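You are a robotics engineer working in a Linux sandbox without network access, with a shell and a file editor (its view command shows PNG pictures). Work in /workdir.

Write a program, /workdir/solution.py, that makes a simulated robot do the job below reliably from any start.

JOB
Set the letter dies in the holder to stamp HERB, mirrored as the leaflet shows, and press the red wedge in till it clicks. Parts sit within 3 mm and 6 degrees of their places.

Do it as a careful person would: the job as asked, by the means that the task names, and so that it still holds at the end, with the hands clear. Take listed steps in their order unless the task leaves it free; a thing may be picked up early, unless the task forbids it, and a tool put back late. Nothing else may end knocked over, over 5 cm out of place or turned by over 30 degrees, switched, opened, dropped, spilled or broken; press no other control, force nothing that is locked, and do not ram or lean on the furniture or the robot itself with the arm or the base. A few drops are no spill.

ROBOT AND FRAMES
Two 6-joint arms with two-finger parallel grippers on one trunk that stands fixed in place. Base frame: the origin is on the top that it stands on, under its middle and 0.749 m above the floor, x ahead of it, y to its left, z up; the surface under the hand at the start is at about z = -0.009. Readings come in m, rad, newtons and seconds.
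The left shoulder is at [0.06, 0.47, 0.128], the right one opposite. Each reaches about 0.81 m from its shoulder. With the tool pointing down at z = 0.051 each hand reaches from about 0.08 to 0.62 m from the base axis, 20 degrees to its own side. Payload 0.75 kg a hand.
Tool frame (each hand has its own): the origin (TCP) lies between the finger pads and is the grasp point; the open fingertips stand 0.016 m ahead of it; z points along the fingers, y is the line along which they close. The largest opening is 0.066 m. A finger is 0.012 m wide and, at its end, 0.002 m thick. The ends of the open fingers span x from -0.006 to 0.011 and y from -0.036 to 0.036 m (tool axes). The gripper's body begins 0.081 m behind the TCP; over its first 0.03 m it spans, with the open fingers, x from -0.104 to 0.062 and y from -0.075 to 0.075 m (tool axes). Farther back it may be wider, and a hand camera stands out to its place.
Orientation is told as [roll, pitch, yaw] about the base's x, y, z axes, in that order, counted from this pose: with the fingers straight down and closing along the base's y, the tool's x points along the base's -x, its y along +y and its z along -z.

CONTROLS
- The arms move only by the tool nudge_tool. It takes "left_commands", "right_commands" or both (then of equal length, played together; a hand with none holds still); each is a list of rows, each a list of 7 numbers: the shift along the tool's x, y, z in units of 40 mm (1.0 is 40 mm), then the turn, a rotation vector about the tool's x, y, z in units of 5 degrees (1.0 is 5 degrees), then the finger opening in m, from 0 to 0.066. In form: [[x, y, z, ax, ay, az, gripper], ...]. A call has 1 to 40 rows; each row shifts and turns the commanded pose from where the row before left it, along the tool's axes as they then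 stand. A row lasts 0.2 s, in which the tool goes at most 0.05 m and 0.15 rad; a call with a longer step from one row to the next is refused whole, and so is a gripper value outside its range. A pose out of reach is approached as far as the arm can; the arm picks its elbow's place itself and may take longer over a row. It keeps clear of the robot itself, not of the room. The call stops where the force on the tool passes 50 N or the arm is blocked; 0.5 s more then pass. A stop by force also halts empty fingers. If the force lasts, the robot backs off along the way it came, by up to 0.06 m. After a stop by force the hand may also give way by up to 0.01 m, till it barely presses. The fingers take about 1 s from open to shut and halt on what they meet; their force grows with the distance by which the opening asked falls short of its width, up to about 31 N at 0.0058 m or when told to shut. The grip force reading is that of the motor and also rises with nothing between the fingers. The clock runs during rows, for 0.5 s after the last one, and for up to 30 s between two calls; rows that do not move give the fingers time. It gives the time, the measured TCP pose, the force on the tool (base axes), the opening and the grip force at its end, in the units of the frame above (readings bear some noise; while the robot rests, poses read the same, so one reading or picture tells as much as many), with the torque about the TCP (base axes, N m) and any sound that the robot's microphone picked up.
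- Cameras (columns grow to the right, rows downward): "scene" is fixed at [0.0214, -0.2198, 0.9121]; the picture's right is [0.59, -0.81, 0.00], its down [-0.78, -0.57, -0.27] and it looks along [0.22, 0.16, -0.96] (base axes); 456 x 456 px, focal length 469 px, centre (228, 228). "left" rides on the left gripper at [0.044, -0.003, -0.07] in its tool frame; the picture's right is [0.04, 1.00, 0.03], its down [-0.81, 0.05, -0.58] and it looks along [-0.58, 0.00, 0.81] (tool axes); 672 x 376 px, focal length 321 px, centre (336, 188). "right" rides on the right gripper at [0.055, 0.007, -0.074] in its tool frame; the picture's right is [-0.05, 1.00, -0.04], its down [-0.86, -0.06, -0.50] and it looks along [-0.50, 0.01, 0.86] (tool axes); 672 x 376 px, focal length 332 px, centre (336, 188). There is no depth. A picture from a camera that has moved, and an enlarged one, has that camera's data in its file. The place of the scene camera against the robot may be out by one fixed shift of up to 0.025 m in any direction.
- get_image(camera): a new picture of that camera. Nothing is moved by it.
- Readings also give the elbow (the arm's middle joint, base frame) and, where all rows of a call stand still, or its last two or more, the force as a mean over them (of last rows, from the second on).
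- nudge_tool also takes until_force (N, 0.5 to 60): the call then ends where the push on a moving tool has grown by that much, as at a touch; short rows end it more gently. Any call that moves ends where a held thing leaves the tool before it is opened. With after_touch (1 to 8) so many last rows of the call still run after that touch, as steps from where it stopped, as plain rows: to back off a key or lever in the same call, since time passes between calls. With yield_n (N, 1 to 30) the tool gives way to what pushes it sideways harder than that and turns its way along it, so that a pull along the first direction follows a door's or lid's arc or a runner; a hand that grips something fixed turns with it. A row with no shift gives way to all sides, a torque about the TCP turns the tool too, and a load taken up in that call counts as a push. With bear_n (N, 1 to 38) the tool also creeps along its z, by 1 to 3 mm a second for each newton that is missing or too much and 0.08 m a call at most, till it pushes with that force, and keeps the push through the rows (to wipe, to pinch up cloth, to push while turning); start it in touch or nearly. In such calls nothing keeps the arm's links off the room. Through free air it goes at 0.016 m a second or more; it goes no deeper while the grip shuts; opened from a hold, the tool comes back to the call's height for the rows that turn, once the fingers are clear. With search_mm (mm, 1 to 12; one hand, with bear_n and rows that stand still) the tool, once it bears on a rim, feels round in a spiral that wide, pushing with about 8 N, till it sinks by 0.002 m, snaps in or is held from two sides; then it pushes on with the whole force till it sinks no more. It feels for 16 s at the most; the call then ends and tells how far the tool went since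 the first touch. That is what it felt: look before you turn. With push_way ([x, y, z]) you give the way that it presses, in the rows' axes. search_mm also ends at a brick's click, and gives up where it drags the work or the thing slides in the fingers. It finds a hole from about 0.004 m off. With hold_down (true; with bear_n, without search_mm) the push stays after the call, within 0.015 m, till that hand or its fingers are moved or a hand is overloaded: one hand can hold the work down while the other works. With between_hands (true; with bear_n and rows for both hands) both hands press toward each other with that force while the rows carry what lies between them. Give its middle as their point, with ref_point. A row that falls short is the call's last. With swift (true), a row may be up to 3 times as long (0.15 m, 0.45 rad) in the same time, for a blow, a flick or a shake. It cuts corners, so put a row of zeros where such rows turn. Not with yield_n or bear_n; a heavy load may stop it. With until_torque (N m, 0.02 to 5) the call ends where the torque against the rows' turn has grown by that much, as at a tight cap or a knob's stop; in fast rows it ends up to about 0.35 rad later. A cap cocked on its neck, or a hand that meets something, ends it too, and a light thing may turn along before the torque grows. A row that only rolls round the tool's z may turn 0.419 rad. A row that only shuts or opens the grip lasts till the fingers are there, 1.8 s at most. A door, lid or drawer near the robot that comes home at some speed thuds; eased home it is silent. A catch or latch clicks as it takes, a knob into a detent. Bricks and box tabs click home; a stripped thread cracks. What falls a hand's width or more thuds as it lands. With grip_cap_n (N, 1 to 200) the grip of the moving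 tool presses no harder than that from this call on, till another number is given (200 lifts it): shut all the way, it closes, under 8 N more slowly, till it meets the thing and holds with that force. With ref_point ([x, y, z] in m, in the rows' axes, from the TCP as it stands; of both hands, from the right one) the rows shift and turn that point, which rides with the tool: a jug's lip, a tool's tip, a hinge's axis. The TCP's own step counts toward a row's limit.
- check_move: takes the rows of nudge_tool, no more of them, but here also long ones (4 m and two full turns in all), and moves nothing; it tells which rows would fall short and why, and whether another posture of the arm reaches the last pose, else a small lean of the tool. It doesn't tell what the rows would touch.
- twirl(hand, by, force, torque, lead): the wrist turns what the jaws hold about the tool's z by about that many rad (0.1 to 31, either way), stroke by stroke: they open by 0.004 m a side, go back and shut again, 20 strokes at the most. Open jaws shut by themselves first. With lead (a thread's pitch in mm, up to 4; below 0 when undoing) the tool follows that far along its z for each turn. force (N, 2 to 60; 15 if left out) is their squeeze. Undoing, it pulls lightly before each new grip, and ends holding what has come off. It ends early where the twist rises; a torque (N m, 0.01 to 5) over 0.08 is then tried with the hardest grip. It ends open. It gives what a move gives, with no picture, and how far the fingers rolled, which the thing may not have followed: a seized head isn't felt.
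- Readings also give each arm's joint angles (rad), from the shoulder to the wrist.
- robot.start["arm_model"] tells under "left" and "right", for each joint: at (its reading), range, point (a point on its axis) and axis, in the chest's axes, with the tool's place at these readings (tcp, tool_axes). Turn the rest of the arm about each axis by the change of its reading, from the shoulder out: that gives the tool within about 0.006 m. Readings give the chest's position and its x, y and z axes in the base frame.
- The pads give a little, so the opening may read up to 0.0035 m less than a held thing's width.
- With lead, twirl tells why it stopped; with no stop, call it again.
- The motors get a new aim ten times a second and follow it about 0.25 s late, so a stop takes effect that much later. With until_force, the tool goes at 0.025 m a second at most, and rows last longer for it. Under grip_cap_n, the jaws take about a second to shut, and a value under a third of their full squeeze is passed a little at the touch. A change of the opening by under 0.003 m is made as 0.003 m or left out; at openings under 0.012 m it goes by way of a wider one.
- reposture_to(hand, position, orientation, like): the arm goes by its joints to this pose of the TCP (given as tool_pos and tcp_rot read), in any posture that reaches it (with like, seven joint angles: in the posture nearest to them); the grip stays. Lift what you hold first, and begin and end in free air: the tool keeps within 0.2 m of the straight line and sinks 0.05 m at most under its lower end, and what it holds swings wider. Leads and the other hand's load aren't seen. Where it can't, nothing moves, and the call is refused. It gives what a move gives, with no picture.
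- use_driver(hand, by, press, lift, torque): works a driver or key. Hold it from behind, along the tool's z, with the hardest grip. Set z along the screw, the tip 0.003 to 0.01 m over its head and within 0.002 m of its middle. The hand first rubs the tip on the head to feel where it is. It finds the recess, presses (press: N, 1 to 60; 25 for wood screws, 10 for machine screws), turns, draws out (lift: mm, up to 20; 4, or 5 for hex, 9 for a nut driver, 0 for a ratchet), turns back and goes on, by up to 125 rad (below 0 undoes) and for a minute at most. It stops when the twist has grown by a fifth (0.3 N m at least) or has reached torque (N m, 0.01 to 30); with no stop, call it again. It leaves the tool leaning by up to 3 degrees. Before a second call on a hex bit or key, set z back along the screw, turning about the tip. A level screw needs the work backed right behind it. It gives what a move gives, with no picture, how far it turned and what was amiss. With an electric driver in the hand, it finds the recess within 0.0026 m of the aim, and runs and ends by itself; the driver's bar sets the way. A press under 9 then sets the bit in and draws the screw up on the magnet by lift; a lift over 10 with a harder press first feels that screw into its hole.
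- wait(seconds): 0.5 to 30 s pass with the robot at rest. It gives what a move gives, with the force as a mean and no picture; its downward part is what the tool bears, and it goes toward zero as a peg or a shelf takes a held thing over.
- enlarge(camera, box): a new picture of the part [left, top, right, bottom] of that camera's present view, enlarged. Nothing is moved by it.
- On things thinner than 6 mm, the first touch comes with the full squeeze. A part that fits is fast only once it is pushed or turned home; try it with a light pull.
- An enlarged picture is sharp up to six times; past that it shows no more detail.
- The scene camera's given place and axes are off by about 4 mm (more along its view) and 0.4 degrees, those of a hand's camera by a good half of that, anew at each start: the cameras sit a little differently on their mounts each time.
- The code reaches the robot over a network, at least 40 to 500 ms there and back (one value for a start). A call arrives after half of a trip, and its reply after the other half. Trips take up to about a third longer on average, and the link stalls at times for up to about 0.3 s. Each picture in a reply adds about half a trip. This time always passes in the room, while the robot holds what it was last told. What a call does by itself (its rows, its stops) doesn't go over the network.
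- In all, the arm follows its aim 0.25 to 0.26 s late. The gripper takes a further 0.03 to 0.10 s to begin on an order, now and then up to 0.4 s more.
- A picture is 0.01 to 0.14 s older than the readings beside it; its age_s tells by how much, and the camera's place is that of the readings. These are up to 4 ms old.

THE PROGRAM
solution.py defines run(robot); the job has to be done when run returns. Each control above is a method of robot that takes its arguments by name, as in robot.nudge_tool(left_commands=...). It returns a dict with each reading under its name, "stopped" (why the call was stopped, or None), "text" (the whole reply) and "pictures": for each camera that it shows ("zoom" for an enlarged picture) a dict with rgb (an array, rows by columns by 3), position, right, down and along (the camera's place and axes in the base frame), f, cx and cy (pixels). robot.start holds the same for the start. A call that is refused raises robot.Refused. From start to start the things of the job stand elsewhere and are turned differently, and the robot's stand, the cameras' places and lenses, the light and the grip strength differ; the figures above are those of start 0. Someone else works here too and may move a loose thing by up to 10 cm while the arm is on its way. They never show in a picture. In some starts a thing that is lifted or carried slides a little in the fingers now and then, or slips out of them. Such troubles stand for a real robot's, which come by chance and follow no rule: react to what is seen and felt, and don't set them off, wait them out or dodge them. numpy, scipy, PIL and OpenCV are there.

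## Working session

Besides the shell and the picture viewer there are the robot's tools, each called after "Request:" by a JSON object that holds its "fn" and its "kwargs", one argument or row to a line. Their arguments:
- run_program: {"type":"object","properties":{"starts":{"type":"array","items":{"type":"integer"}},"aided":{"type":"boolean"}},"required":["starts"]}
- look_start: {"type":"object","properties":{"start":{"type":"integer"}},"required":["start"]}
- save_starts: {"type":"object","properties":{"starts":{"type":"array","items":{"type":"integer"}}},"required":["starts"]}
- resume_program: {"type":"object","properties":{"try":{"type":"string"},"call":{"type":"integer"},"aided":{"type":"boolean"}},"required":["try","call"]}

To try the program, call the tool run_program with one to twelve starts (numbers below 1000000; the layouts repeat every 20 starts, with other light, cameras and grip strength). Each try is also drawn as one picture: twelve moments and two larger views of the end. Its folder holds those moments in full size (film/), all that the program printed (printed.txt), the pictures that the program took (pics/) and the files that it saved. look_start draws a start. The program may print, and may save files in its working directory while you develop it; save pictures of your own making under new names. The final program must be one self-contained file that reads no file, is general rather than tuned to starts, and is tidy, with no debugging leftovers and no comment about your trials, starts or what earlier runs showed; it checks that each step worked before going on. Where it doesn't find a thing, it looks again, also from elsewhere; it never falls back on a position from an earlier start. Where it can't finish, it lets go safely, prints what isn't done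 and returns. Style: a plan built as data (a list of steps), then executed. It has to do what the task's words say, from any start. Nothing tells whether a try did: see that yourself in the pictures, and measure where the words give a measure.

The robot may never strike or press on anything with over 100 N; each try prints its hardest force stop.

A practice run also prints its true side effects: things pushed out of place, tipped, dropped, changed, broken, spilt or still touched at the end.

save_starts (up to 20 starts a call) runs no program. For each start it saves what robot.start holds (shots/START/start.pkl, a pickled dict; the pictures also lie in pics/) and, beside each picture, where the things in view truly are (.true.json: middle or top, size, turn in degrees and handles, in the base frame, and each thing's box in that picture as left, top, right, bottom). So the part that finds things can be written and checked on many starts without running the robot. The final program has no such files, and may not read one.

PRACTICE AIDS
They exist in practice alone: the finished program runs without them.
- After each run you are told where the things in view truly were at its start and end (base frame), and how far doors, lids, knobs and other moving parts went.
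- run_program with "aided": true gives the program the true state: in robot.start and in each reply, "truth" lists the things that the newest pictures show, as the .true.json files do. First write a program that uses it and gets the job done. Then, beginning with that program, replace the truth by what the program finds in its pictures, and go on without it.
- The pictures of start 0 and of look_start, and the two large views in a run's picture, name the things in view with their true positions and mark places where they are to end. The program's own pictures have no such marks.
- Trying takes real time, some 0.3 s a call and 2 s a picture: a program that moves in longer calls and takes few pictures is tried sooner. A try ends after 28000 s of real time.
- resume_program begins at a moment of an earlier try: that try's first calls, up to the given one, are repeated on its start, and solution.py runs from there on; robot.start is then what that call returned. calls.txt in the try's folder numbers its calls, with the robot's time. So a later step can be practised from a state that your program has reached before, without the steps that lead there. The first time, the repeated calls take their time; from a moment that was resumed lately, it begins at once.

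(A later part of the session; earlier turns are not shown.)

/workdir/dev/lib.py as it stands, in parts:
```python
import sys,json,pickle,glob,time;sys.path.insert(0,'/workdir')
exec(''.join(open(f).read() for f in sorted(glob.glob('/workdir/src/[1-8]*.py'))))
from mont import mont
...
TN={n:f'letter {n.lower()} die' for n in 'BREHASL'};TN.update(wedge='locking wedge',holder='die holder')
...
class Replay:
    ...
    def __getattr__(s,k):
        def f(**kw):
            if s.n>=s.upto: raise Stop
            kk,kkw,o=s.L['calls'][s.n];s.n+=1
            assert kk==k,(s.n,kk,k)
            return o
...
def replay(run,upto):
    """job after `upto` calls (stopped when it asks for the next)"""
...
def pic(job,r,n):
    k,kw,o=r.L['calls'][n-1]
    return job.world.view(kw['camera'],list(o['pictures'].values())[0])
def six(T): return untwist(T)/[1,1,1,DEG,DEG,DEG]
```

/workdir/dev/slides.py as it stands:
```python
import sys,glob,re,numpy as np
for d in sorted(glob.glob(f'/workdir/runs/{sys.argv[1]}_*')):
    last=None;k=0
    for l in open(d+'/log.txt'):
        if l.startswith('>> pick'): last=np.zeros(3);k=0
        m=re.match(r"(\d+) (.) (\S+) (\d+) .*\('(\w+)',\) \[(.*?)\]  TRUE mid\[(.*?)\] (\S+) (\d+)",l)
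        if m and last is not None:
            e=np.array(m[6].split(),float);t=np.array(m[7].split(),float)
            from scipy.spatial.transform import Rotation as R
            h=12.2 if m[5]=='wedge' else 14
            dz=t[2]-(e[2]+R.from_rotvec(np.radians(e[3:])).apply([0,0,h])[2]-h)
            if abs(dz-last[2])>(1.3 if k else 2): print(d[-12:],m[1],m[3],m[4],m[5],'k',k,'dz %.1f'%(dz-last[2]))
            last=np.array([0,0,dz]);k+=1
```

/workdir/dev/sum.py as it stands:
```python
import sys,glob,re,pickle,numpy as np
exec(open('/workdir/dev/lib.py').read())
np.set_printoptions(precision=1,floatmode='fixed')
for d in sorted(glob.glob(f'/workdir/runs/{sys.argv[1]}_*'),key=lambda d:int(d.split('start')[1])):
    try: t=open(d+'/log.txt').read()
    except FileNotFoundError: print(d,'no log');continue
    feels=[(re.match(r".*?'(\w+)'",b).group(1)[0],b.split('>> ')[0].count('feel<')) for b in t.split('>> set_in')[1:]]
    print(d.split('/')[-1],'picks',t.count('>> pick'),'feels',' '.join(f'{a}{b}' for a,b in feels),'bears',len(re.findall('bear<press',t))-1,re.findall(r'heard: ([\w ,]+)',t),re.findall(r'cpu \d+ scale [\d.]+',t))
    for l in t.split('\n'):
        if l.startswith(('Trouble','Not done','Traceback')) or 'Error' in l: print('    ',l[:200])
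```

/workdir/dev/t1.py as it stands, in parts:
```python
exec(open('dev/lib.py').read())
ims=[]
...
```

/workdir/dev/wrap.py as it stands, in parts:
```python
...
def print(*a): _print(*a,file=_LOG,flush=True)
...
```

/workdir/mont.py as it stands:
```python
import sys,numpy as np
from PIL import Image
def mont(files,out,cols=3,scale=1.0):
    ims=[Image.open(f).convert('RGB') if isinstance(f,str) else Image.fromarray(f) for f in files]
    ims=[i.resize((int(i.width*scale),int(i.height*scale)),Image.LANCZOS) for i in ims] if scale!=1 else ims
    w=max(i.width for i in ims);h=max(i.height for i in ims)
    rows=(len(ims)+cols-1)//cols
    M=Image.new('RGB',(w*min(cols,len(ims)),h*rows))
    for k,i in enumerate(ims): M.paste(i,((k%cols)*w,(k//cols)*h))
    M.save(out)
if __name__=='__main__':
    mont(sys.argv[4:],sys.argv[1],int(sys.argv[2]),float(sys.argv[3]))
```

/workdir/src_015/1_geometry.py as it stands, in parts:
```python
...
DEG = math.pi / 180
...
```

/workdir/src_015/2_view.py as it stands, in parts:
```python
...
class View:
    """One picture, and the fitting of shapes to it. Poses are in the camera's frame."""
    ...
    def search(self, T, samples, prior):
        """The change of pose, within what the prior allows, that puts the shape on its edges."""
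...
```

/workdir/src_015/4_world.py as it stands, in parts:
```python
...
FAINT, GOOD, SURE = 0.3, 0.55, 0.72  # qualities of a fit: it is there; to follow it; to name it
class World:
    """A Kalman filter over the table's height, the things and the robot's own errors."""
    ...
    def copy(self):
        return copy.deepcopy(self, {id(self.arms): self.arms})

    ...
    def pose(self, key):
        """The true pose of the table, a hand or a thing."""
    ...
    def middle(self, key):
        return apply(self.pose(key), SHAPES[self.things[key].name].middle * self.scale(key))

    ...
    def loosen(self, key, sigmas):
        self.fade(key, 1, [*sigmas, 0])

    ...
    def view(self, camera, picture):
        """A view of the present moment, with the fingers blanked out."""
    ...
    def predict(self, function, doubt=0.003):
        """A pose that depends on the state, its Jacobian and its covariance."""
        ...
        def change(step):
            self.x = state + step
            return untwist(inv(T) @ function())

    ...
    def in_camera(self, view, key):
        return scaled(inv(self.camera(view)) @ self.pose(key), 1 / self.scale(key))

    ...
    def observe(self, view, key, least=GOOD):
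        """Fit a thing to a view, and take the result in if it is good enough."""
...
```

Request:
{"fn": "run_program", "kwargs": {
  "starts": [15,16,17,18,19,12,30,10],
  "aided": true
}}

```text
start 15: the program ran to its end; ended at 585 s after 261 calls; force stops 0; side effects: none; picture: runs/016_start15/film.png
truly, at the start (base frame, m): letter b die middle [0.255, 0.086, 0.005], turned 139.0 degrees; letter r die middle [0.298, -0.074, 0.005], turned -150.0 degrees; letter e die middle [0.177, -0.188, 0.005], turned 111.0 degrees; letter h die middle [0.327, -0.009, 0.005], turned -20.0 degrees; locking wedge middle [0.093, -0.26, -0.002], turned 5.0 degrees; die holder middle [0.212, -0.048, 0.005], turned -98.0 degrees; leaflet middle [0.493, -0.052, 0.122], turned -102.0 degrees; letter s die middle [0.367, 0.157, 0.005], turned 22.0 degrees; letter a die middle [0.212, 0.222, 0.006], turned -105.0 degrees; letter l die middle [0.199, -0.238, 0.007], turned -68.0 degrees; herb soap bar middle [0.51, 0.235, 0.009], turned -120.0 degrees
truly, at the end (base frame, m): letter b die middle [0.219, -0.01, 0.019], turned -99.0 degrees; letter r die middle [0.216, -0.026, 0.019], turned -99.0 degrees; letter e die middle [0.213, -0.042, 0.019], turned -99.0 degrees; letter h die middle [0.21, -0.059, 0.019], turned -99.0 degrees; locking wedge middle [0.207, -0.076, 0.018], turned -99.0 degrees; letter l die middle [0.199, -0.238, 0.007], turned -68.0 degrees; letter a die middle [0.212, 0.222, 0.006], turned -105.0 degrees; letter s die middle [0.367, 0.157, 0.005], turned 22.0 degrees; herb soap bar middle [0.51, 0.235, 0.009], turned -120.0 degrees

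start 16: the program ran to its end; ended at 409 s after 224 calls; force stops 0; side effects: none; picture: runs/016_start16/film.png
truly, at the start (base frame, m): letter b die middle [0.448, -0.117, 0.01], turned -43.0 degrees; letter r die middle [0.142, -0.117, 0.01], turned 127.0 degrees; letter e die middle [0.263, -0.231, 0.01], turned -4.0 degrees; letter h die middle [0.344, -0.073, 0.01], turned -66.0 degrees; locking wedge middle [0.423, -0.257, 0.003], turned -170.0 degrees; die holder middle [0.272, -0.068, 0.009], turned -99.0 degrees; letter a die middle [0.295, 0.104, 0.01], turned -143.0 degrees; letter s die middle [0.404, 0.131, 0.011], turned 67.0 degrees; letter l die middle [0.229, -0.305, 0.01], turned -60.0 degrees; leaflet middle [0.585, -0.168, 0.132], turned -97.0 degrees; herb soap bar middle [0.531, 0.279, 0.014], turned -99.0 degrees
truly, at the end (base frame, m): letter b die middle [0.277, -0.034, 0.025], turned -99.0 degrees; letter r die middle [0.275, -0.052, 0.025], turned -99.0 degrees; letter e die middle [0.272, -0.068, 0.025], turned -99.0 degrees; letter h die middle [0.269, -0.086, 0.025], turned -99.0 degrees; locking wedge middle [0.267, -0.104, 0.023], turned -99.0 degrees; letter l die middle [0.229, -0.305, 0.01], turned -60.0 degrees; letter s die middle [0.404, 0.131, 0.011], turned 67.0 degrees; letter a die middle [0.295, 0.104, 0.01], turned -143.0 degrees; leaflet middle [0.585, -0.168, 0.132], turned -97.0 degrees

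start 17: the program ran to its end; ended at 385 s after 217 calls; force stops 0; side effects: none; picture: runs/016_start17/film.png
truly, at the start (base frame, m): letter b die middle [0.355, 0.027, 0.006], turned 3.0 degrees; letter r die middle [0.094, 0.217, 0.006], turned 172.0 degrees; letter e die middle [0.409, 0.17, 0.006], turned 21.0 degrees; letter h die middle [0.171, 0.039, 0.006], turned 0.0 degrees; locking wedge middle [0.328, -0.091, -0.001], turned -119.0 degrees; die holder middle [0.286, 0.027, 0.006], turned -88.0 degrees; leaflet middle [0.568, 0.004, 0.115], turned -89.0 degrees; letter s die middle [0.388, 0.239, 0.005], turned 115.0 degrees; letter l die middle [0.258, -0.256, 0.006], turned -40.0 degrees; letter a die middle [0.223, 0.313, 0.005], turned -142.0 degrees; herb soap bar middle [0.452, 0.31, 0.011], turned -138.0 degrees
truly, at the end (base frame, m): letter b die middle [0.284, 0.063, 0.022], turned -88.0 degrees; letter r die middle [0.285, 0.044, 0.022], turned -88.0 degrees; letter e die middle [0.285, 0.026, 0.022], turned -88.0 degrees; letter h die middle [0.286, 0.007, 0.022], turned -88.0 degrees; locking wedge middle [0.287, -0.013, 0.021], turned -89.0 degrees; letter a die middle [0.223, 0.313, 0.005], turned -142.0 degrees; letter l die middle [0.258, -0.256, 0.006], turned -40.0 degrees; herb soap bar middle [0.452, 0.31, 0.011], turned -138.0 degrees; letter s die middle [0.388, 0.239, 0.005], turned 115.0 degrees

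start 18: the program ran to its end; ended at 365 s after 201 calls; force stops 0; side effects: none; picture: runs/016_start18/film.png
truly, at the start (base frame, m): letter b die middle [0.435, 0.074, 0.008], turned -83.0 degrees; letter r die middle [0.302, -0.127, 0.008], turned -108.0 degrees; letter e die middle [0.258, 0.194, 0.008], turned 55.0 degrees; letter h die middle [0.33, 0.183, 0.008], turned -111.0 degrees; locking wedge middle [0.417, -0.209, 0.001], turned 18.0 degrees; letter l die middle [0.352, -0.215, 0.009], turned -56.0 degrees; letter a die middle [0.273, 0.24, 0.009], turned -133.0 degrees; die holder middle [0.335, 0.053, 0.008], turned -92.0 degrees; letter s die middle [0.373, 0.316, 0.009], turned 81.0 degrees; leaflet middle [0.607, -0.036, 0.131], turned -84.0 degrees; herb soap bar middle [0.44, 0.436, 0.012], turned -134.0 degrees
truly, at the end (base frame, m): letter b die middle [0.336, 0.089, 0.024], turned -91.0 degrees; letter r die middle [0.336, 0.071, 0.024], turned -91.0 degrees; letter e die middle [0.335, 0.053, 0.024], turned -91.0 degrees; letter h die middle [0.335, 0.035, 0.024], turned -91.0 degrees; locking wedge middle [0.334, 0.016, 0.022], turned -92.0 degrees; herb soap bar middle [0.44, 0.436, 0.012], turned -134.0 degrees; letter s die middle [0.373, 0.316, 0.009], turned 81.0 degrees; letter a die middle [0.273, 0.24, 0.009], turned -133.0 degrees; letter l die middle [0.352, -0.215, 0.009], turned -56.0 degrees

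start 19: the program ran to its end; ended at 360 s after 201 calls; force stops 0; side effects: none; picture: runs/016_start19/film.png
truly, at the start (base frame, m): letter b die middle [0.41, 0.102, 0.01], turned -136.0 degrees; letter r die middle [0.41, -0.043, 0.01], turned -46.0 degrees; letter e die middle [0.235, 0.124, 0.01], turned 77.0 degrees; letter h die middle [0.163, -0.082, 0.01], turned -164.0 degrees; locking wedge middle [0.386, -0.013, 0.004], turned -127.0 degrees; letter s die middle [0.402, 0.196, 0.011], turned 128.0 degrees; letter l die middle [0.223, -0.187, 0.011], turned -50.0 degrees; die holder middle [0.281, -0.047, 0.01], turned -84.0 degrees; letter a die middle [0.25, 0.175, 0.011], turned -148.0 degrees; herb soap bar middle [0.545, 0.295, 0.014], turned -98.0 degrees; leaflet middle [0.596, -0.032, 0.141], turned -102.0 degrees
truly, at the end (base frame, m): letter b die middle [0.278, -0.014, 0.024], turned -83.0 degrees; letter r die middle [0.28, -0.03, 0.024], turned -83.0 degrees; letter e die middle [0.282, -0.046, 0.024], turned -83.0 degrees; letter h die middle [0.284, -0.063, 0.024], turned 97.0 degrees; locking wedge middle [0.286, -0.08, 0.023], turned -82.0 degrees; letter l die middle [0.223, -0.187, 0.011], turned -50.0 degrees; letter a die middle [0.25, 0.175, 0.011], turned -148.0 degrees; letter s die middle [0.402, 0.196, 0.011], turned 128.0 degrees; herb soap bar middle [0.545, 0.295, 0.014], turned -98.0 degrees

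start 12: the program ran to its end; ended at 374 s after 200 calls; force stops 0; side effects: none; picture: runs/016_start12/film.png
truly, at the start (base frame, m): letter b die middle [0.118, 0.007, 0.01], turned 145.0 degrees; letter r die middle [0.272, 0.015, 0.01], turned 93.0 degrees; letter e die middle [0.15, -0.132, 0.01], turned 94.0 degrees; letter h die middle [0.409, -0.027, 0.01], turned 116.0 degrees; locking wedge middle [0.45, -0.086, 0.004], turned -49.0 degrees; letter l die middle [0.35, -0.338, 0.012], turned -45.0 degrees; letter a die middle [0.298, 0.129, 0.01], turned -68.0 degrees; letter s die middle [0.375, 0.149, 0.011], turned 128.0 degrees; die holder middle [0.333, -0.095, 0.01], turned -87.0 degrees; herb soap bar middle [0.434, 0.309, 0.014], turned -26.0 degrees; leaflet middle [0.638, -0.129, 0.129], turned -72.0 degrees
truly, at the end (base frame, m): letter b die middle [0.331, -0.061, 0.025], turned -87.0 degrees; letter r die middle [0.332, -0.079, 0.025], turned -87.0 degrees; letter e die middle [0.333, -0.096, 0.025], turned -87.0 degrees; letter h die middle [0.334, -0.113, 0.025], turned 93.0 degrees; locking wedge middle [0.335, -0.13, 0.024], turned -87.0 degrees; letter l die middle [0.35, -0.338, 0.012], turned -45.0 degrees; letter s die middle [0.375, 0.149, 0.011], turned 128.0 degrees; letter a die middle [0.298, 0.129, 0.01], turned -68.0 degrees; die holder middle [0.333, -0.094, 0.01], turned -87.0 degrees

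start 30: the program ran to its end; ended at 550 s after 265 calls; force stops 0; side effects: none; picture: runs/016_start30/film.png
truly, at the start (base frame, m): letter b die middle [0.318, 0.019, 0.004], turned -172.0 degrees; letter r die middle [0.353, -0.127, 0.004], turned -52.0 degrees; letter e die middle [0.122, -0.036, 0.004], turned -15.0 degrees; letter h die middle [0.219, -0.197, 0.004], turned -99.0 degrees; locking wedge middle [0.309, -0.244, -0.003], turned -32.0 degrees; die holder middle [0.262, -0.084, 0.003], turned -111.0 degrees; letter a die middle [0.229, 0.185, 0.003], turned -90.0 degrees; letter s die middle [0.29, 0.21, 0.003], turned 121.0 degrees; leaflet middle [0.562, -0.024, 0.117], turned -88.0 degrees; herb soap bar middle [0.406, 0.23, 0.007], turned -92.0 degrees; letter l die middle [0.164, -0.314, 0.005], turned -101.0 degrees
truly, at the end (base frame, m): letter b die middle [0.274, -0.054, 0.018], turned -111.0 degrees; letter r die middle [0.314, 0.029, 0.004], turned -30.0 degrees; letter e die middle [0.122, -0.036, 0.004], turned -15.0 degrees; letter h die middle [0.219, -0.197, 0.004], turned -99.0 degrees; locking wedge middle [0.309, -0.244, -0.003], turned -32.0 degrees; letter l die middle [0.164, -0.314, 0.005], turned -101.0 degrees; letter s die middle [0.29, 0.21, 0.003], turned 121.0 degrees; herb soap bar middle [0.406, 0.23, 0.007], turned -92.0 degrees; letter a die middle [0.229, 0.185, 0.003], turned -90.0 degrees; die holder middle [0.262, -0.084, 0.003], turned -111.0 degrees

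start 10: the program ran to its end; ended at 448 s after 230 calls; force stops 0; side effects: none; picture: runs/016_start10/film.png
truly, at the start (base frame, m): letter b die middle [0.318, 0.019, 0.004], turned -172.0 degrees; letter r die middle [0.353, -0.127, 0.004], turned -52.0 degrees; letter e die middle [0.122, -0.036, 0.004], turned -15.0 degrees; letter h die middle [0.219, -0.197, 0.004], turned -99.0 degrees; locking wedge middle [0.309, -0.244, -0.003], turned -32.0 degrees; die holder middle [0.262, -0.084, 0.003], turned -111.0 degrees; letter a die middle [0.229, 0.185, 0.003], turned -90.0 degrees; letter l die middle [0.164, -0.314, 0.005], turned -101.0 degrees; letter s die middle [0.29, 0.21, 0.003], turned 121.0 degrees; leaflet middle [0.562, -0.024, 0.117], turned -88.0 degrees; herb soap bar middle [0.407, 0.23, 0.007], turned -92.0 degrees
truly, at the end (base frame, m): letter b die middle [0.275, -0.048, 0.018], turned -111.0 degrees; letter r die middle [0.269, -0.064, 0.018], turned -111.0 degrees; letter e die middle [0.263, -0.079, 0.018], turned -111.0 degrees; letter h die middle [0.257, -0.095, 0.018], turned -111.0 degrees; locking wedge middle [0.251, -0.111, 0.017], turned 68.0 degrees; letter s die middle [0.29, 0.21, 0.003], turned 121.0 degrees; herb soap bar middle [0.407, 0.23, 0.007], turned -92.0 degrees; letter a die middle [0.229, 0.185, 0.003], turned -90.0 degrees; die holder middle [0.263, -0.078, 0.003], turned -111.0 degrees
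```

```bash
cd /workdir && python dev/sum.py 016; for s in 10 15 16 30; do echo == $s; grep -A1 "TEXT.*held thing left" runs/016_start$s/log.txt | cut -c1-190; done; python dev/slides.py 016 | grep travel
```

```text
016_start10 picks 7 feels B8 R6 E8 H6 w8 bears 6 ['snap'] ['cpu 36 scale 0.947']
016_start12 picks 6 feels B6 R6 E6 H6 w6 bears 6 ['snap'] ['cpu 27 scale 0.962']
     Trouble: R is not where it should be
016_start15 picks 8 feels B8 R6 E6 H6 w6 w6 bears 5 ['snap'] ['cpu 42 scale 0.938']
     Trouble: R is not where it should be
     Trouble: wedge doesn't go down into the holder
016_start16 picks 7 feels B6 R6 E6 H8 w6 bears 4 ['snap'] ['cpu 35 scale 0.971']
016_start17 picks 6 feels B6 R6 E6 H10 w14 bears 2 ['snap'] ['cpu 32 scale 1.051']
016_start18 picks 6 feels B6 R6 E6 H8 w6 bears 1 ['snap'] ['cpu 31 scale 1.007']
016_start19 picks 6 feels B6 R6 E6 H6 w6 bears 6 ['snap'] ['cpu 31 scale 0.916']
016_start30 picks 6 feels B8 R0 bears -1 [] ['cpu 63 scale 0.946']
     Trouble: the right arm stopped: stopped in row 6 (right hand): the held thing left the tool; the commanded pose is now the measured one
     Trouble: R is not where it should be
     Trouble: R is not where it should be
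     Trouble: R is not where it should be
     Not done: insert R
     Not done: insert E
     Not done: insert H
     Not done: insert wedge
     Not done: press wedge
     Not done: inspect 
== 10
== 15
== 16
== 30
   TEXT 65 ['stopped in row 6 (right hand): the held thing left the tool; the commanded pose is now the measured one']
65 r travel<set_in 16 F [2.9 3.2 0.9] w19.3  ('R',) [18.5 81.5 59.8  1.3 -3.3 48.1]  TRUE mid[ -5.6 137.7 -13.7] 65.0 90
/016_start10 95 travel<set_in 25 E k 1 dz -2.8
/016_start10 158 travel<set_down 27 wedge k 1 dz 1.6
/016_start10 177 travel<set_down 38 wedge k 1 dz 1.6
/016_start10 195 travel<set_in 12 wedge k 1 dz -2.0
/016_start12 165 travel<set_in 25 wedge k 1 dz -1.9
/016_start15 41 travel<set_in 31 B k 1 dz -1.6
/016_start15 172 travel<set_down 46 wedge k 1 dz 1.5
/016_start16 172 travel<set_down 30 wedge k 1 dz -1.3
/016_start17 173 travel<set_in 49 wedge k 1 dz 4.3
/016_start18 153 travel<set_down 30 wedge k 1 dz -1.7
/016_start18 170 travel<set_in 45 wedge k 1 dz 2.3
/016_start19 150 travel<set_down 24 wedge k 1 dz 1.3
/016_start30 37 travel<set_in 17 B k 1 dz -1.9
/016_start30 65 travel<set_in 16 R k 1 dz -74.2
/016_start30 139 travel<set_down 13 R k 1 dz 1.6
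```

```bash
cd /workdir && grep -B32 -m1 "wedge doesn't go down" runs/016_start15/log.txt | cut -c1-175; grep -A32 ">> set_in \['wedge" runs/016_start17/log.txt | cut -c1-175
```

```text
179 r set_down<insert 9 F [-0.4  0.4 -4.6] w31.0   [149.8  63.3  33.2] 
>> pick ['wedge']
  = choose_grasp right y[-0.0 -1.0 -0.0] z[-0.7  0.0 -0.7]
180 r travel<pick 18 F [0.8 1.3 3.6] w31.0   [181.1  41.2  33.3] 
   182 fit r wedge 0.93 [ 0.4  0.7 -0.9  0.1 -0.0  0.0] 
183 r settle<pick 7 F [-1.9 -5.6  2.7] w31.0   [164.6  50.8  13.7] 
   184 fit r wedge 0.87 [-0.3  0.2 -0.1  0.2  0.1 -0.0] 
185 r settle<pick 6 F [-2.9 -4.9  3.4] w31.0   [151.8  56.7  -1.7] 
186 r settle<pick 5 F [ 3.0  5.8 -5.3] w31.0   [151.9  57.4  -1.6] 
187 r settle<pick 3 F [ 2.1  5.6 -3.4] w31.0   [152.5  57.9  -0.6] 
188 r grip<pick 4 F [-1.0 -2.0 -0.5] w18.0   [152.1  57.4  -0.4] 
189 r pick<insert 7 F [ 1.0 -0.1 -5.2] w18.0  ('wedge',) [-135.2  -95.6   18.3  -53.8   78.3   54.0]  TRUE mid[-130.5  -86.0    6.1] -17.0 90
   190 fit r wedge 0.70 [-1.1  0.7 -0.9  0.2  0.8 -0.3] rel[-134.9  -96.6   17.3  -53.7   77.5   54.2] TRUE mid[-130.5  -86.0    6.1] -17.0 90
  = choose_target seat [213.6 -81.8   7.0] up[-0.0  0.0  1.0]
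>> set_in ['wedge']
191 r travel<set_in 35 F [0.9 0.8 4.0] w18.0  ('wedge',) [ 4.7 -3.8 40.8 -8.5  0.1 -0.0]  TRUE mid[ 5.0 -1.8 40.1] 0.0 9
   192 fit r holder 0.77 [-0.9  0.1  1.5 -0.2  0.4  0.1] 
   192 fit r H 0.86 [ 0.2  0.0  0.0 -0.1 -0.1 -0.0] rel[ 0.2  0.1 -0.0 -0.0 -0.0  0.2] TRUE mid[ 0.7  1.0 -0.5] 0.0 0
193 r settle<set_in 3 F [-1.8 -1.9  2.2] w18.0  ('wedge',) [ 3.3 -2.1 34.7 -8.5  0.1 -0.2]  TRUE mid[ 3.7  0.0 35.1] 0.0 9
194 r settle<set_in 5 F [ 1.2 -0.3  3.8] w18.0  ('wedge',) [ 3.3 -2.1 16.4 -8.6 -0.1 -0.2]  TRUE mid[ 3.7  0.0 17.1] 0.0 9
   195 fit r holder 0.80 [ 0.9 -0.1  0.5 -0.0 -0.0 -0.0] 
   195 fit r B 0.61 [-0.0 -0.1 -0.1 -0.0  0.0  0.1] rel[-0.6  0.2  0.0 -0.2  0.1 -0.1] TRUE mid[-0.5  0.9 -0.5] 0.0 0
196 r settle<set_in 3 F [-1.4 -2.4  3.4] w18.0  ('wedge',) [ 0.7 -2.9 15.4 -8.7  0.5  0.1]  TRUE mid[ 1.7 -0.3 16.1] 0.0 9
197 r feel<set_in 3 F [ 0.0 -0.3  2.7] w18.0  ('wedge',) [-0.8 -2.6 15.2 -8.8  0.9 -0.0]  TRUE mid[-0.2 -0.6 15.1] 0.0 9
198 r feel<set_in 4 F [-1.4 -3.5  1.0] w18.0  ('wedge',) [-0.8 -1.8  8.3 -8.4  0.5  0.3]  TRUE mid[0.6 0.5 9.1] 0.0 9
199 r feel<set_in 3 F [-1.9 -2.4  4.6] w18.0  ('wedge',) [-1.7  0.2  8.6 -8.1  0.7 -0.2]  TRUE mid[-0.7  2.4  9.1] 0.0 9
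200 r feel<set_in 4 F [-1.1 -1.1  4.9] w18.0  ('wedge',) [-2.9 -0.1  3.8 -7.9  0.7 -0.1]  TRUE mid[-1.5  1.2  4.1] 0.0 8
201 r feel<set_in 10 F [ 2.2  1.4 -4.1] w18.0  ('wedge',) [-3.3  1.1  4.0 -0.2 -1.2  0.3]  TRUE mid[-0.4  0.4  4.1] 0.0 2
202 r feel<set_in 3 F [ 1.5  4.8 -2.4] w18.0  ('wedge',) [-3.6  1.9  7.2  0.5 -1.0  0.3]  TRUE mid[-0.4  0.4  8.1] 0.0 2
   203 fit r holder 0.83 [-2.4  0.8  0.7 -0.1  0.2  0.0] 
   203 fit r E 0.78 [-0.3 -0.2 -0.4  0.0 -0.1  0.1] rel[-1.0 -0.2 -0.0 -0.1 -0.0 -0.1] TRUE mid[-1.3 -1.0 -0.5] 0.0 0
   203 fit r R 0.61 [-0.3 -0.1 -0.3  0.0 -0.0 -0.1] rel[-0.9  0.2  0.0 -0.1  0.1 -0.2] TRUE mid[-1.1 -0.5 -0.5] 0.0 0
!! TROUBLE in set_in wedge doesn't go down into the holder
>> set_in ['wedge']
173 r travel<set_in 49 F [1.5 0.7 3.2] w20.3  ('wedge',) [ 4.7 -2.8 44.1 -8.6  0.3 -0.2]  TRUE mid[ 3.0 -1.5 46.6] 1.0 9
   174 fit r holder 0.88 [ 2.3  0.5 -0.7  0.6 -0.2 -0.0] 
   174 fit r R 0.89 [ 0.1  0.2 -0.8  0.1 -0.1 -0.3] rel[-0.8  0.3 -0.0  0.1  0.0 -0.5] TRUE mid[-0.2 -0.4 -0.3] 0.0 0
   174 fit r H 0.86 [ 0.0 -0.1 -0.0  0.0  0.0 -0.1] rel[ 0.4  0.0  0.0  0.0 -0.0 -0.2] TRUE mid[ 1.4 -0.8 -0.3] 0.0 0
   174 fit r B 0.91 [ 0.2  0.1 -0.5 -0.1 -0.0 -0.2] rel[-0.7  0.4 -0.0 -0.0 -0.2 -0.2] TRUE mid[-0.2 -0.7 -0.3] 0.0 0
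   174 fit r E 0.92 [-0.2 -0.0  0.0  0.1 -0.0 -0.3] rel[-0.9 -0.2  0.0  0.0 -0.2  0.2] TRUE mid[-0.6 -1.0 -0.3] 0.0 0
175 r settle<set_in 4 F [1.8 1.0 4.5] w20.3  ('wedge',) [ 3.7 -2.4 38.3 -8.7  0.3 -0.2]  TRUE mid[ 4.0 -1.5 38.6] 0.0 8
176 r settle<set_in 6 F [0.7 1.2 3.3] w20.3  ('wedge',) [ 3.2 -2.7 18.8 -8.8  0.2  0.0]  TRUE mid[ 4.0 -1.5 19.6] 1.0 8
   177 fit r holder 0.88 [ 0.0  0.5  0.3  0.4 -0.0  0.1] 
   177 fit r R 0.92 [ 0.1  0.3 -0.2  0.0  0.0 -0.1] rel[-0.8  0.4 -0.0  0.1  0.0 -0.6] TRUE mid[-0.2 -0.4 -0.3] 0.0 0
   177 fit r H 0.91 [-0.0  0.0 -0.2 -0.0 -0.2  0.0] rel[ 0.4  0.1  0.0  0.0 -0.1 -0.2] TRUE mid[ 1.4 -0.8 -0.3] 0.0 0
   177 fit r E 0.93 [-0.1 -0.0 -0.2 -0.1 -0.1 -0.2] rel[-0.9 -0.2  0.0  0.0 -0.2 -0.0] TRUE mid[-0.6 -1.0 -0.3] 0.0 0
178 r settle<set_in 4 F [-5.2 -6.9  2.4] w20.3  ('wedge',) [ 0.9 -2.0 16.5 -8.8  0.0 -0.1]  TRUE mid[ 2.1 -0.4 16.6] 1.0 8
179 r feel<set_in 3 F [-1.7 -3.0  3.3] w20.3  ('wedge',) [-0.8 -1.7 18.0 -8.6  0.6  0.0]  TRUE mid[ 0.1 -0.4 18.6] 1.0 8
180 r feel<set_in 4 F [ 0.3 -1.1  2.6] w20.0  ('wedge',) [-1.9  0.2 12.1 -8.3  0.7 -0.2]  TRUE mid[-0.8  1.7 12.6] 1.0 8
181 r feel<set_in 5 F [ 2.3  3.3 -3.6] w20.0  ('wedge',) [-1.8  3.2 14.2 -7.8  0.7 -0.7]  TRUE mid[-0.8  3.7 14.6] 0.0 7
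182 r feel<set_in 5 F [-4.8 -9.7 13.5] w20.3  ('wedge',) [-2.2  4.1 13.4 -7.5  1.1 -0.4]  TRUE mid[-0.7  4.7 13.6] 0.0 7
183 r feel<set_in 6 F [ 2.8  2.8 -3.9] w20.0  ('wedge',) [-2.0  5.8 14.8 -7.4  1.1 -0.9]  TRUE mid[-0.7  6.7 15.6] 0.0 7
184 r feel<set_in 6 F [ -7.2 -13.7  14.2] w20.0  ('wedge',) [-2.5  7.3 13.1 -7.3  1.7 -0.6]  TRUE mid[-1.6  8.7 13.6] 0.0 6
185 r feel<set_in 6 F [ 3.2  3.0 -5.2] w20.0  ('wedge',) [-2.4  8.6 13.9 -7.1  1.7 -0.6]  TRUE mid[-1.6  9.7 14.6] 0.0 6
186 r feel<set_in 6 F [ -5.8 -14.1  14.3] w20.0  ('wedge',) [-2.8  9.1 13.1 -7.3  2.3 -0.3]  TRUE mid[-1.6  9.7 13.6] 0.0 6
187 r set_in<insert 11 F [-2.0  0.0 -6.1] w20.0  ('wedge',) [-3.4  9.4 39.7 -7.1  2.5 -0.0]  TRUE mid[-1.5 10.7 40.6] 0.0 6
   188 fit r holder 0.95 [ 0.1 -0.1  0.5  0.0  0.2  0.1] 
   188 fit r R 0.91 [ 0.0 -0.0 -0.1  0.0 -0.0 -0.1] rel[-0.8  0.4 -0.0  0.1  0.0 -0.6] TRUE mid[-0.2 -0.4 -0.3] 0.0 0
   188 fit r B 0.92 [ 0.1 -0.0 -0.2 -0.1  0.0  0.1] rel[-0.6  0.4 -0.0 -0.1 -0.1 -0.1] TRUE mid[-0.2 -0.7 -0.3] 0.0 0
   188 fit r E 0.93 [-0.1  0.1  0.0 -0.1  0.0  0.1] rel[-1.0 -0.1  0.0  0.0 -0.2 -0.0] TRUE mid[-0.6 -1.0 -0.3] 0.0 0
189 r settle<set_in 6 F [ 6.7  6.5 -3.8] w20.0  ('wedge',) [ 4.5 -1.8 37.9 -8.4 -0.1 -0.2]  TRUE mid[ 5.1 -0.5 38.6] 1.0 7
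190 r settle<set_in 7 F [0.7 0.9 4.0] w20.0  ('wedge',) [ 3.9 -3.3 18.4 -8.6  0.2 -0.0]  TRUE mid[ 5.0 -1.5 18.6] 1.0 8
   191 fit r holder 0.87 [-0.2  0.0  0.1  0.2 -0.1  0.0] 
   191 fit r H 0.93 [-1.1  0.4  0.0 -0.2 -0.3 -0.1] rel[-0.0  0.3 -0.0  0.0 -0.1 -0.3] TRUE mid[-0.6  0.3 -0.3] 0.0 0
   191 fit r E 0.92 [ 0.3 -0.1 -0.8 -0.0  0.0 -0.1] rel[-0.9 -0.2 -0.0 -0.0 -0.2 -0.1] TRUE mid[-0.6 -1.0 -0.3] 0.0 0
192 r settle<set_in 4 F [-5.2 -7.5  0.7] w20.0  ('wedge',) [ 0.7 -2.7 15.6 -8.7 -0.3 -0.1]  TRUE mid[ 1.1 -1.4 16.6] 1.0 8
```

```bash
cd /workdir && cat > dev/t2.py <<'EOF'
exec(open('dev/lib.py').read().replace('/workdir/src/','/workdir/src_015/'))
_t=World.track;out=[]
def track(w,view,key,sig,least=GOOD):
    if w.things[key].parent in w.arms:
        r=R[-1];o=r.L['calls'][r.n-1][2];c=copy.copy(w);c.arms={k:copy.copy(a) for k,a in w.arms.items()}
        for a in c.arms.values(): a.robot=a.reply=None
        out.append(pickle.dumps((run,r.n,key,c,view.camera,list(o['pictures'].values())[0],view.covered,o['truth'])))
    return _t(w,view,key,sig,least)
World.track=track
R=[];_i=Replay.__init__
def init(s,*a): _i(s,*a);R.append(s)
Replay.__init__=init
for run in sys.argv[2:]: replay(run,999)
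pickle.dump(out,open(sys.argv[1],'wb'))
EOF
export OMP_NUM_THREADS=1 OPENBLAS_NUM_THREADS=1; python dev/t2.py /tmp/h1.pkl 015_start4 015_start7 015_start13 015_start9 >/dev/null & python dev/t2.py /tmp/h2.pkl 016_start10 016_start30 015_start11 015_start14 > /dev/null; wait
cat > dev/t3.py <<'EOF'
exec(open('dev/lib.py').read().replace('/workdir/src/','/workdir/src_015/'))
np.set_printoptions(precision=1,floatmode='fixed')
S=np.array([1.5,0.3,2.5,.5*DEG,4*DEG,.5*DEG])
for b in pickle.load(open('/tmp/h1.pkl','rb'))+pickle.load(open('/tmp/h2.pkl','rb')):
    run,n,key,w,cam,p,cov,tr=pickle.loads(b);v=View(cam,p);v.covered=cov;tr={t['name']:t for t in tr}
    c=w.copy();c.loosen(key,S/10);T,H,prior=c.predict(lambda:c.in_camera(v,key));f=c.observe(v,key);d2=f.change@np.linalg.solve(prior,f.change)
    if d2>9 or f.quality<.4:
        def err(c):
            t,h=tr.get(TN[key]),tr.get('die holder')
            if not(t and h): return ''
            return f"{c.pose('holder')[:3,:3].T@(c.middle(key)-c.middle('holder')-(np.array(t['centre'])-h['centre'])*1000)} {math.acos(c.pose(key)[2,2])/DEG-t['tilt']:.0f}"
        s=f'{run} {n} {key} d2 {d2:.0f} q {f.quality:.2f} {err(w)}'
        for k in (1,2):
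            c=w.copy();c.loosen(key,S*k);g=c.observe(v,key,-9);s+=f' | {g.quality:.2f} p{six(inv(w.pose(key))@c.pose(key))[4]:.0f} {err(c)}'
        print(s)
EOF
python dev/t3.py
```

```text
Traceback (most recent call last):
  File "/workdir/dev/t2.py", line 13, in <module>
    for run in sys.argv[2:]: replay(run,999)
                             ~~~~~~^^^^^^^^^
  File "<string>", line 38, in replay
  File "<string>", line 1194, in perform
  File "<string>", line 1231, in insert
  File "<string>", line 1157, in find
  File "<string>", line 1146, in overviews
  File "<string>", line 1094, in picture
  File "<string>", line 29, in f
IndexError: list index out of range
Traceback (most recent call last):
  File "/workdir/dev/t2.py", line 13, in <module>
    for run in sys.argv[2:]: replay(run,999)
                             ~~~~~~^^^^^^^^^
  File "<string>", line 38, in replay
  File "<string>", line 1194, in perform
  File "<string>", line 1231, in insert
  File "<string>", line 1157, in find
  File "<string>", line 1146, in overviews
  File "<string>", line 1094, in picture
  File "<string>", line 29, in f
IndexError: list index out of range
Traceback (most recent call last):
  File "/workdir/dev/t3.py", line 4, in <module>
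    for b in pickle.load(open('/tmp/h1.pkl','rb'))+pickle.load(open('/tmp/h2.pkl','rb')):
                         ~~~~^^^^^^^^^^^^^^^^^^^^
FileNotFoundError: [Errno 2] No such file or directory: '/tmp/h1.pkl'
```

```bash
cd /workdir && sed -i "s/if s.n>=s.upto: raise Stop/if s.n>=min(s.upto,len(s.L['calls'])): raise Stop/" dev/lib.py
export OMP_NUM_THREADS=1 OPENBLAS_NUM_THREADS=1; python dev/t2.py /tmp/h1.pkl 015_start4 015_start7 015_start13 015_start9 >/dev/null & python dev/t2.py /tmp/h2.pkl 016_start10 016_start30 015_start11 015_start14 > /dev/null; wait; python dev/t3.py
```

```text
015_start4 122 E d2 19 q 0.76 [-0.5 -0.2  1.1] 0 | 0.76 p-10 [ 1.3 -0.3 -0.6] 5 | 0.75 p-9 [ 1.2 -0.3 -0.7] 5
015_start4 146 H d2 19 q 0.81 [-0.4  0.1  1.6] 1 | 0.81 p-2 [-0.4  0.4  0.1] 1 | 0.81 p-2 [-0.4  0.4  0.1] 1
015_start4 150 H d2 16 q 0.81 [-0.2  0.2  1.4] 1 | 0.82 p-2 [0.1 0.6 0.2] 0 | 0.82 p-2 [0.1 0.6 0.2] 0
015_start4 160 H d2 13 q 0.82 [-0.1 -0.5  1.0] -2 | 0.82 p-2 [ 0.0 -0.2 -0.4] 0 | 0.82 p-2 [ 0.0 -0.2 -0.4] 0
015_start4 228 wedge d2 36 q 0.89 [ 0.5 -0.5  1.4] -1 | 0.94 p5 [ 0.3 -0.9 -2.3] -7 | 0.94 p6 [ 0.2 -1.0 -2.4] -7
015_start4 249 wedge d2 20 q 0.34 [ 1.8  1.9 -1.8] 0 | 0.47 p0 [ 1.1  0.7 -0.9] 0 | 0.12 p-16 [1.5 3.8 2.1] 16
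015_start4 272 wedge d2 12 q 0.84 [ 0.8  0.1 -0.5] 0 | 0.93 p0 [-0.4 -0.0 -1.4] 0 | 0.85 p-4 [ 0.6 -0.2 -2.2] 1
015_start7 68 R d2 18 q 0.73 [0.2 0.7 1.0] 0 | 0.74 p-2 [ 0.3  0.7 -0.7] 1 | 0.74 p-2 [ 0.3  0.7 -0.7] 1
015_start7 72 R d2 14 q 0.71 [0.2 0.5 0.8] 0 | 0.71 p-2 [ 0.5  0.3 -1.1] 1 | 0.71 p-2 [ 0.5  0.3 -1.2] 1
015_start7 148 H d2 30 q 0.85 [-0.6  0.8  1.3] 0 | 0.87 p-2 [-0.4  0.4 -0.6] 1 | 0.87 p-2 [-0.4  0.4 -0.6] 1
015_start7 152 H d2 13 q 0.74 [-0.1 -0.1  0.1] -1 | 0.74 p-2 [-0.1 -0.1 -1.5] -0 | 0.74 p-2 [-0.1 -0.2 -1.5] -0
015_start7 161 H d2 9 q 0.88 [-0.3  0.2  0.3] -1 | 0.88 p-2 [-0.4  0.0 -1.1] 1 | 0.88 p-2 [-0.4  0.0 -1.1] 1
015_start7 202 wedge d2 15 q 0.81 [ 3.0 -0.2 -1.2] -0 | 0.84 p-2 [ 1.6  0.2 -0.7] -0 | 0.85 p-2 [ 1.6  0.2 -0.7] 0
015_start7 206 wedge d2 14 q 0.78 [ 2.7 -0.4 -0.5] -0 | 0.80 p-2 [ 1.0 -0.1 -0.1] 0 | 0.81 p-2 [ 0.9 -0.1 -0.1] 0
015_start13 34 B d2 40 q 0.90 [-0.6 -1.5  4.4] -3 | 0.92 p6 [-0.6 -1.2  0.7] -1 | 0.89 p9 [-1.3 -1.3  1.0] 2
015_start13 37 B d2 53 q 0.89 [-0.3 -0.4  5.5] -3 | 0.92 p4 [ 0.4 -0.2  0.9] -2 | 0.92 p4 [ 0.3 -0.2  0.8] -1
015_start13 50 B d2 34 q 0.90 [ 0.6 -2.0  4.8] -3 | 0.92 p5 [ 0.7 -1.5  1.0] -2 | 0.91 p6 [ 0.5 -1.5  1.0] -1
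015_start13 53 B d2 33 q 0.91 [ 0.3 -1.0  4.2] -3 | 0.93 p5 [ 0.6 -0.7  0.2] -1 | 0.91 p7 [ 0.2 -0.7  0.3] 0
015_start13 66 B d2 36 q 0.90 [-0.9 -1.4  5.3] -3 | 0.91 p5 [-0.6 -1.1  1.2] -1 | 0.91 p6 [-0.7 -1.2  1.2] -1
015_start13 70 B d2 31 q 0.91 [-0.7 -1.0  4.7] -4 | 0.92 p6 [-0.6 -0.7  0.9] -1 | 0.91 p7 [-0.8 -0.8  0.9] -0
015_start13 83 B d2 36 q 0.92 [-1.1 -0.7  4.7] -1 | 0.92 p6 [-0.7 -0.5  0.4] -0 | 0.89 p9 [-1.4 -0.5  0.7] 2
015_start13 86 B d2 27 q 0.92 [-0.2 -1.1  4.0] -3 | 0.92 p6 [-0.2 -0.7  0.2] -1 | 0.90 p8 [-0.7 -0.7  0.3] 1
015_start13 103 B d2 36 q 0.90 [ 0.3 -1.2  6.1] -6 | 0.91 p5 [ 0.7 -1.1  1.4] -1 | 0.88 p9 [-0.1 -1.2  1.8] 2
015_start13 148 R d2 49 q 0.60 [-0.6 -0.1  3.1] -1 | 0.76 p-4 [-1.1 -0.1  0.1] 0 | 0.76 p-4 [-1.1 -0.1  0.1] 0
015_start13 151 R d2 5 q -0.40 [-1.0 -0.8  2.6] -1 | 0.80 p-4 [-1.0 -0.5 -0.4] 0 | 0.80 p-4 [-1.0 -0.5 -0.4] 0
016_start10 40 B d2 14 q 0.79 [-0.5 -0.4  1.3] 0 | 0.79 p-3 [-0.5 -0.5 -0.5] 1 | 0.79 p-3 [-0.5 -0.5 -0.5] 1
016_start10 43 B d2 15 q 0.77 [-0.6  0.1  1.2] -0 | 0.77 p-3 [-0.4 -0.1 -0.3] 0 | 0.77 p-3 [-0.4 -0.1 -0.3] 0
016_start10 96 E d2 34 q 0.82 [-0.8 -0.9  1.7] -1 | 0.84 p-4 [-0.4 -0.4 -0.5] 0 | 0.84 p-4 [-0.4 -0.3 -0.6] 0
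016_start10 100 E d2 34 q 0.75 [-0.9 -0.6  1.3] -1 | 0.76 p-4 [ 0.1 -0.4 -0.7] 0 | 0.76 p-4 [ 0.1 -0.4 -0.7] 0
016_start10 110 E d2 29 q 0.72 [-1.1 -0.3  1.7] -1 | 0.75 p-4 [-0.6 -0.3 -0.5] 1 | 0.75 p-4 [-0.6 -0.3 -0.6] 1
016_start10 178 wedge d2 1 q 0.36 [ 0.0 -0.2 -0.4] -0 | 0.36 p-0 [ 0.3 -0.3 -0.4] -0 | 0.37 p-0 [ 0.3 -0.3 -0.4] 0
016_start10 196 wedge d2 37 q 0.77 [-0.8 -0.5  1.9] -0 | 0.85 p1 [-0.5  0.1 -1.1] -0 | 0.85 p1 [-0.6  0.1 -1.1] -0
016_start10 200 wedge d2 51 q 0.64 [-1.3 -0.4  2.4] -0 | 0.86 p2 [-0.2 -0.1 -0.6] -1 | 0.86 p2 [-0.2 -0.1 -0.6] -1
016_start10 210 wedge d2 25 q 0.79 [-0.6  0.1  1.0] -0 | 0.80 p7 [ 0.3 -0.3 -1.1] 5 | 0.80 p7 [ 0.5 -0.3 -1.0] 5
016_start30 38 B d2 48 q 0.77 [-1.5 -0.8  3.4] -1 | 0.81 p-4 [-0.3 -0.3  0.2] 0 | 0.81 p-4 [-0.3 -0.3  0.2] 0
016_start30 41 B d2 28 q 0.78 [-0.4 -1.1  2.6] -2 | 0.80 p-4 [-0.0 -0.6  0.0] 0 | 0.80 p-4 [-0.0 -0.6 -0.0] 0
016_start30 51 B d2 20 q 0.84 [ 0.1 -0.4  2.4] -3 | 0.85 p-4 [ 0.4 -0.2  0.1] 0 | 0.84 p-4 [ 0.4 -0.2  0.0] 0
015_start11 94 E d2 11 q 0.70 [ 0.1  1.4 -0.0] 0 | 0.71 p-1 [ 0.5  0.9 -0.7] 0 | 0.71 p-1 [ 0.5  0.9 -0.7] 0
```

```bash
cd /workdir && cat > dev/t4.py <<'EOF'
import pickle,glob,re,numpy as np,sys
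for d in sorted(glob.glob(f'runs/{sys.argv[1]}_*')):
    t=open(d+'/log.txt').read()
    if 'not where' not in t and len(sys.argv)<3: continue
    L=pickle.load(open(d+'/data.pkl','rb'));last={}
    for n,(k,kw,o) in enumerate(L['calls'],1):
        for x in o.get('truth') or []:
            c=np.array(x['centre'])*1000
            if x['name'] in last:
                m,c0,y0=last[x['name']]
                if np.linalg.norm(c-c0)>12 and abs(c[2]-c0[2])<2 and c[2]<15:
                    i=re.search(rf'\n\s*{n} ',t);ctx=re.findall(r'>> (?:pick|set_\w+|survey|orient\w+|examine).*',t[:i.start()])[-1] if i else '?'
                    print(d,x['name'],m,'->',n,(c-c0).round(),x['yaw']-y0,ctx)
            last[x['name']]=(n,c,x['yaw'])
EOF
python dev/t4.py '01[456]'
```

```text
runs/014_start0 locking wedge 185 -> 186 [ 35. -20.   0.] 0.0 >> orient_wedge []
runs/014_start0 locking wedge 186 -> 187 [ 17. -10.   0.] 1.0 ?
runs/014_start2 letter e die 85 -> 86 [-63.   4.   0.] -1.0 >> pick ['E']
runs/014_start3 letter e die 82 -> 83 [ 17. -19.   0.] 3.0 >> pick ['E']
runs/014_start3 letter e die 83 -> 84 [ 13. -16.   0.] 2.0 ?
runs/014_start3 letter e die 85 -> 86 [ 16. -19.   0.] -3.0 >> pick ['E']
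runs/014_start8 letter r die 55 -> 56 [-44.  30.   0.] 1.0 >> pick ['R']
runs/014_start8 letter r die 56 -> 57 [-14.   9.   0.] 0.0 ?
runs/015_start1 letter e die 82 -> 83 [27. 38.  0.] 5.0 >> pick ['E']
runs/015_start1 letter e die 85 -> 86 [ 9. 12.  0.] 4.0 >> pick ['E']
runs/016_start12 letter r die 54 -> 55 [-41.  79.   0.] 0.0 >> pick ['R']
runs/016_start15 letter r die 60 -> 61 [ 15. -64.   0.] 0.0 >> pick ['R']
```

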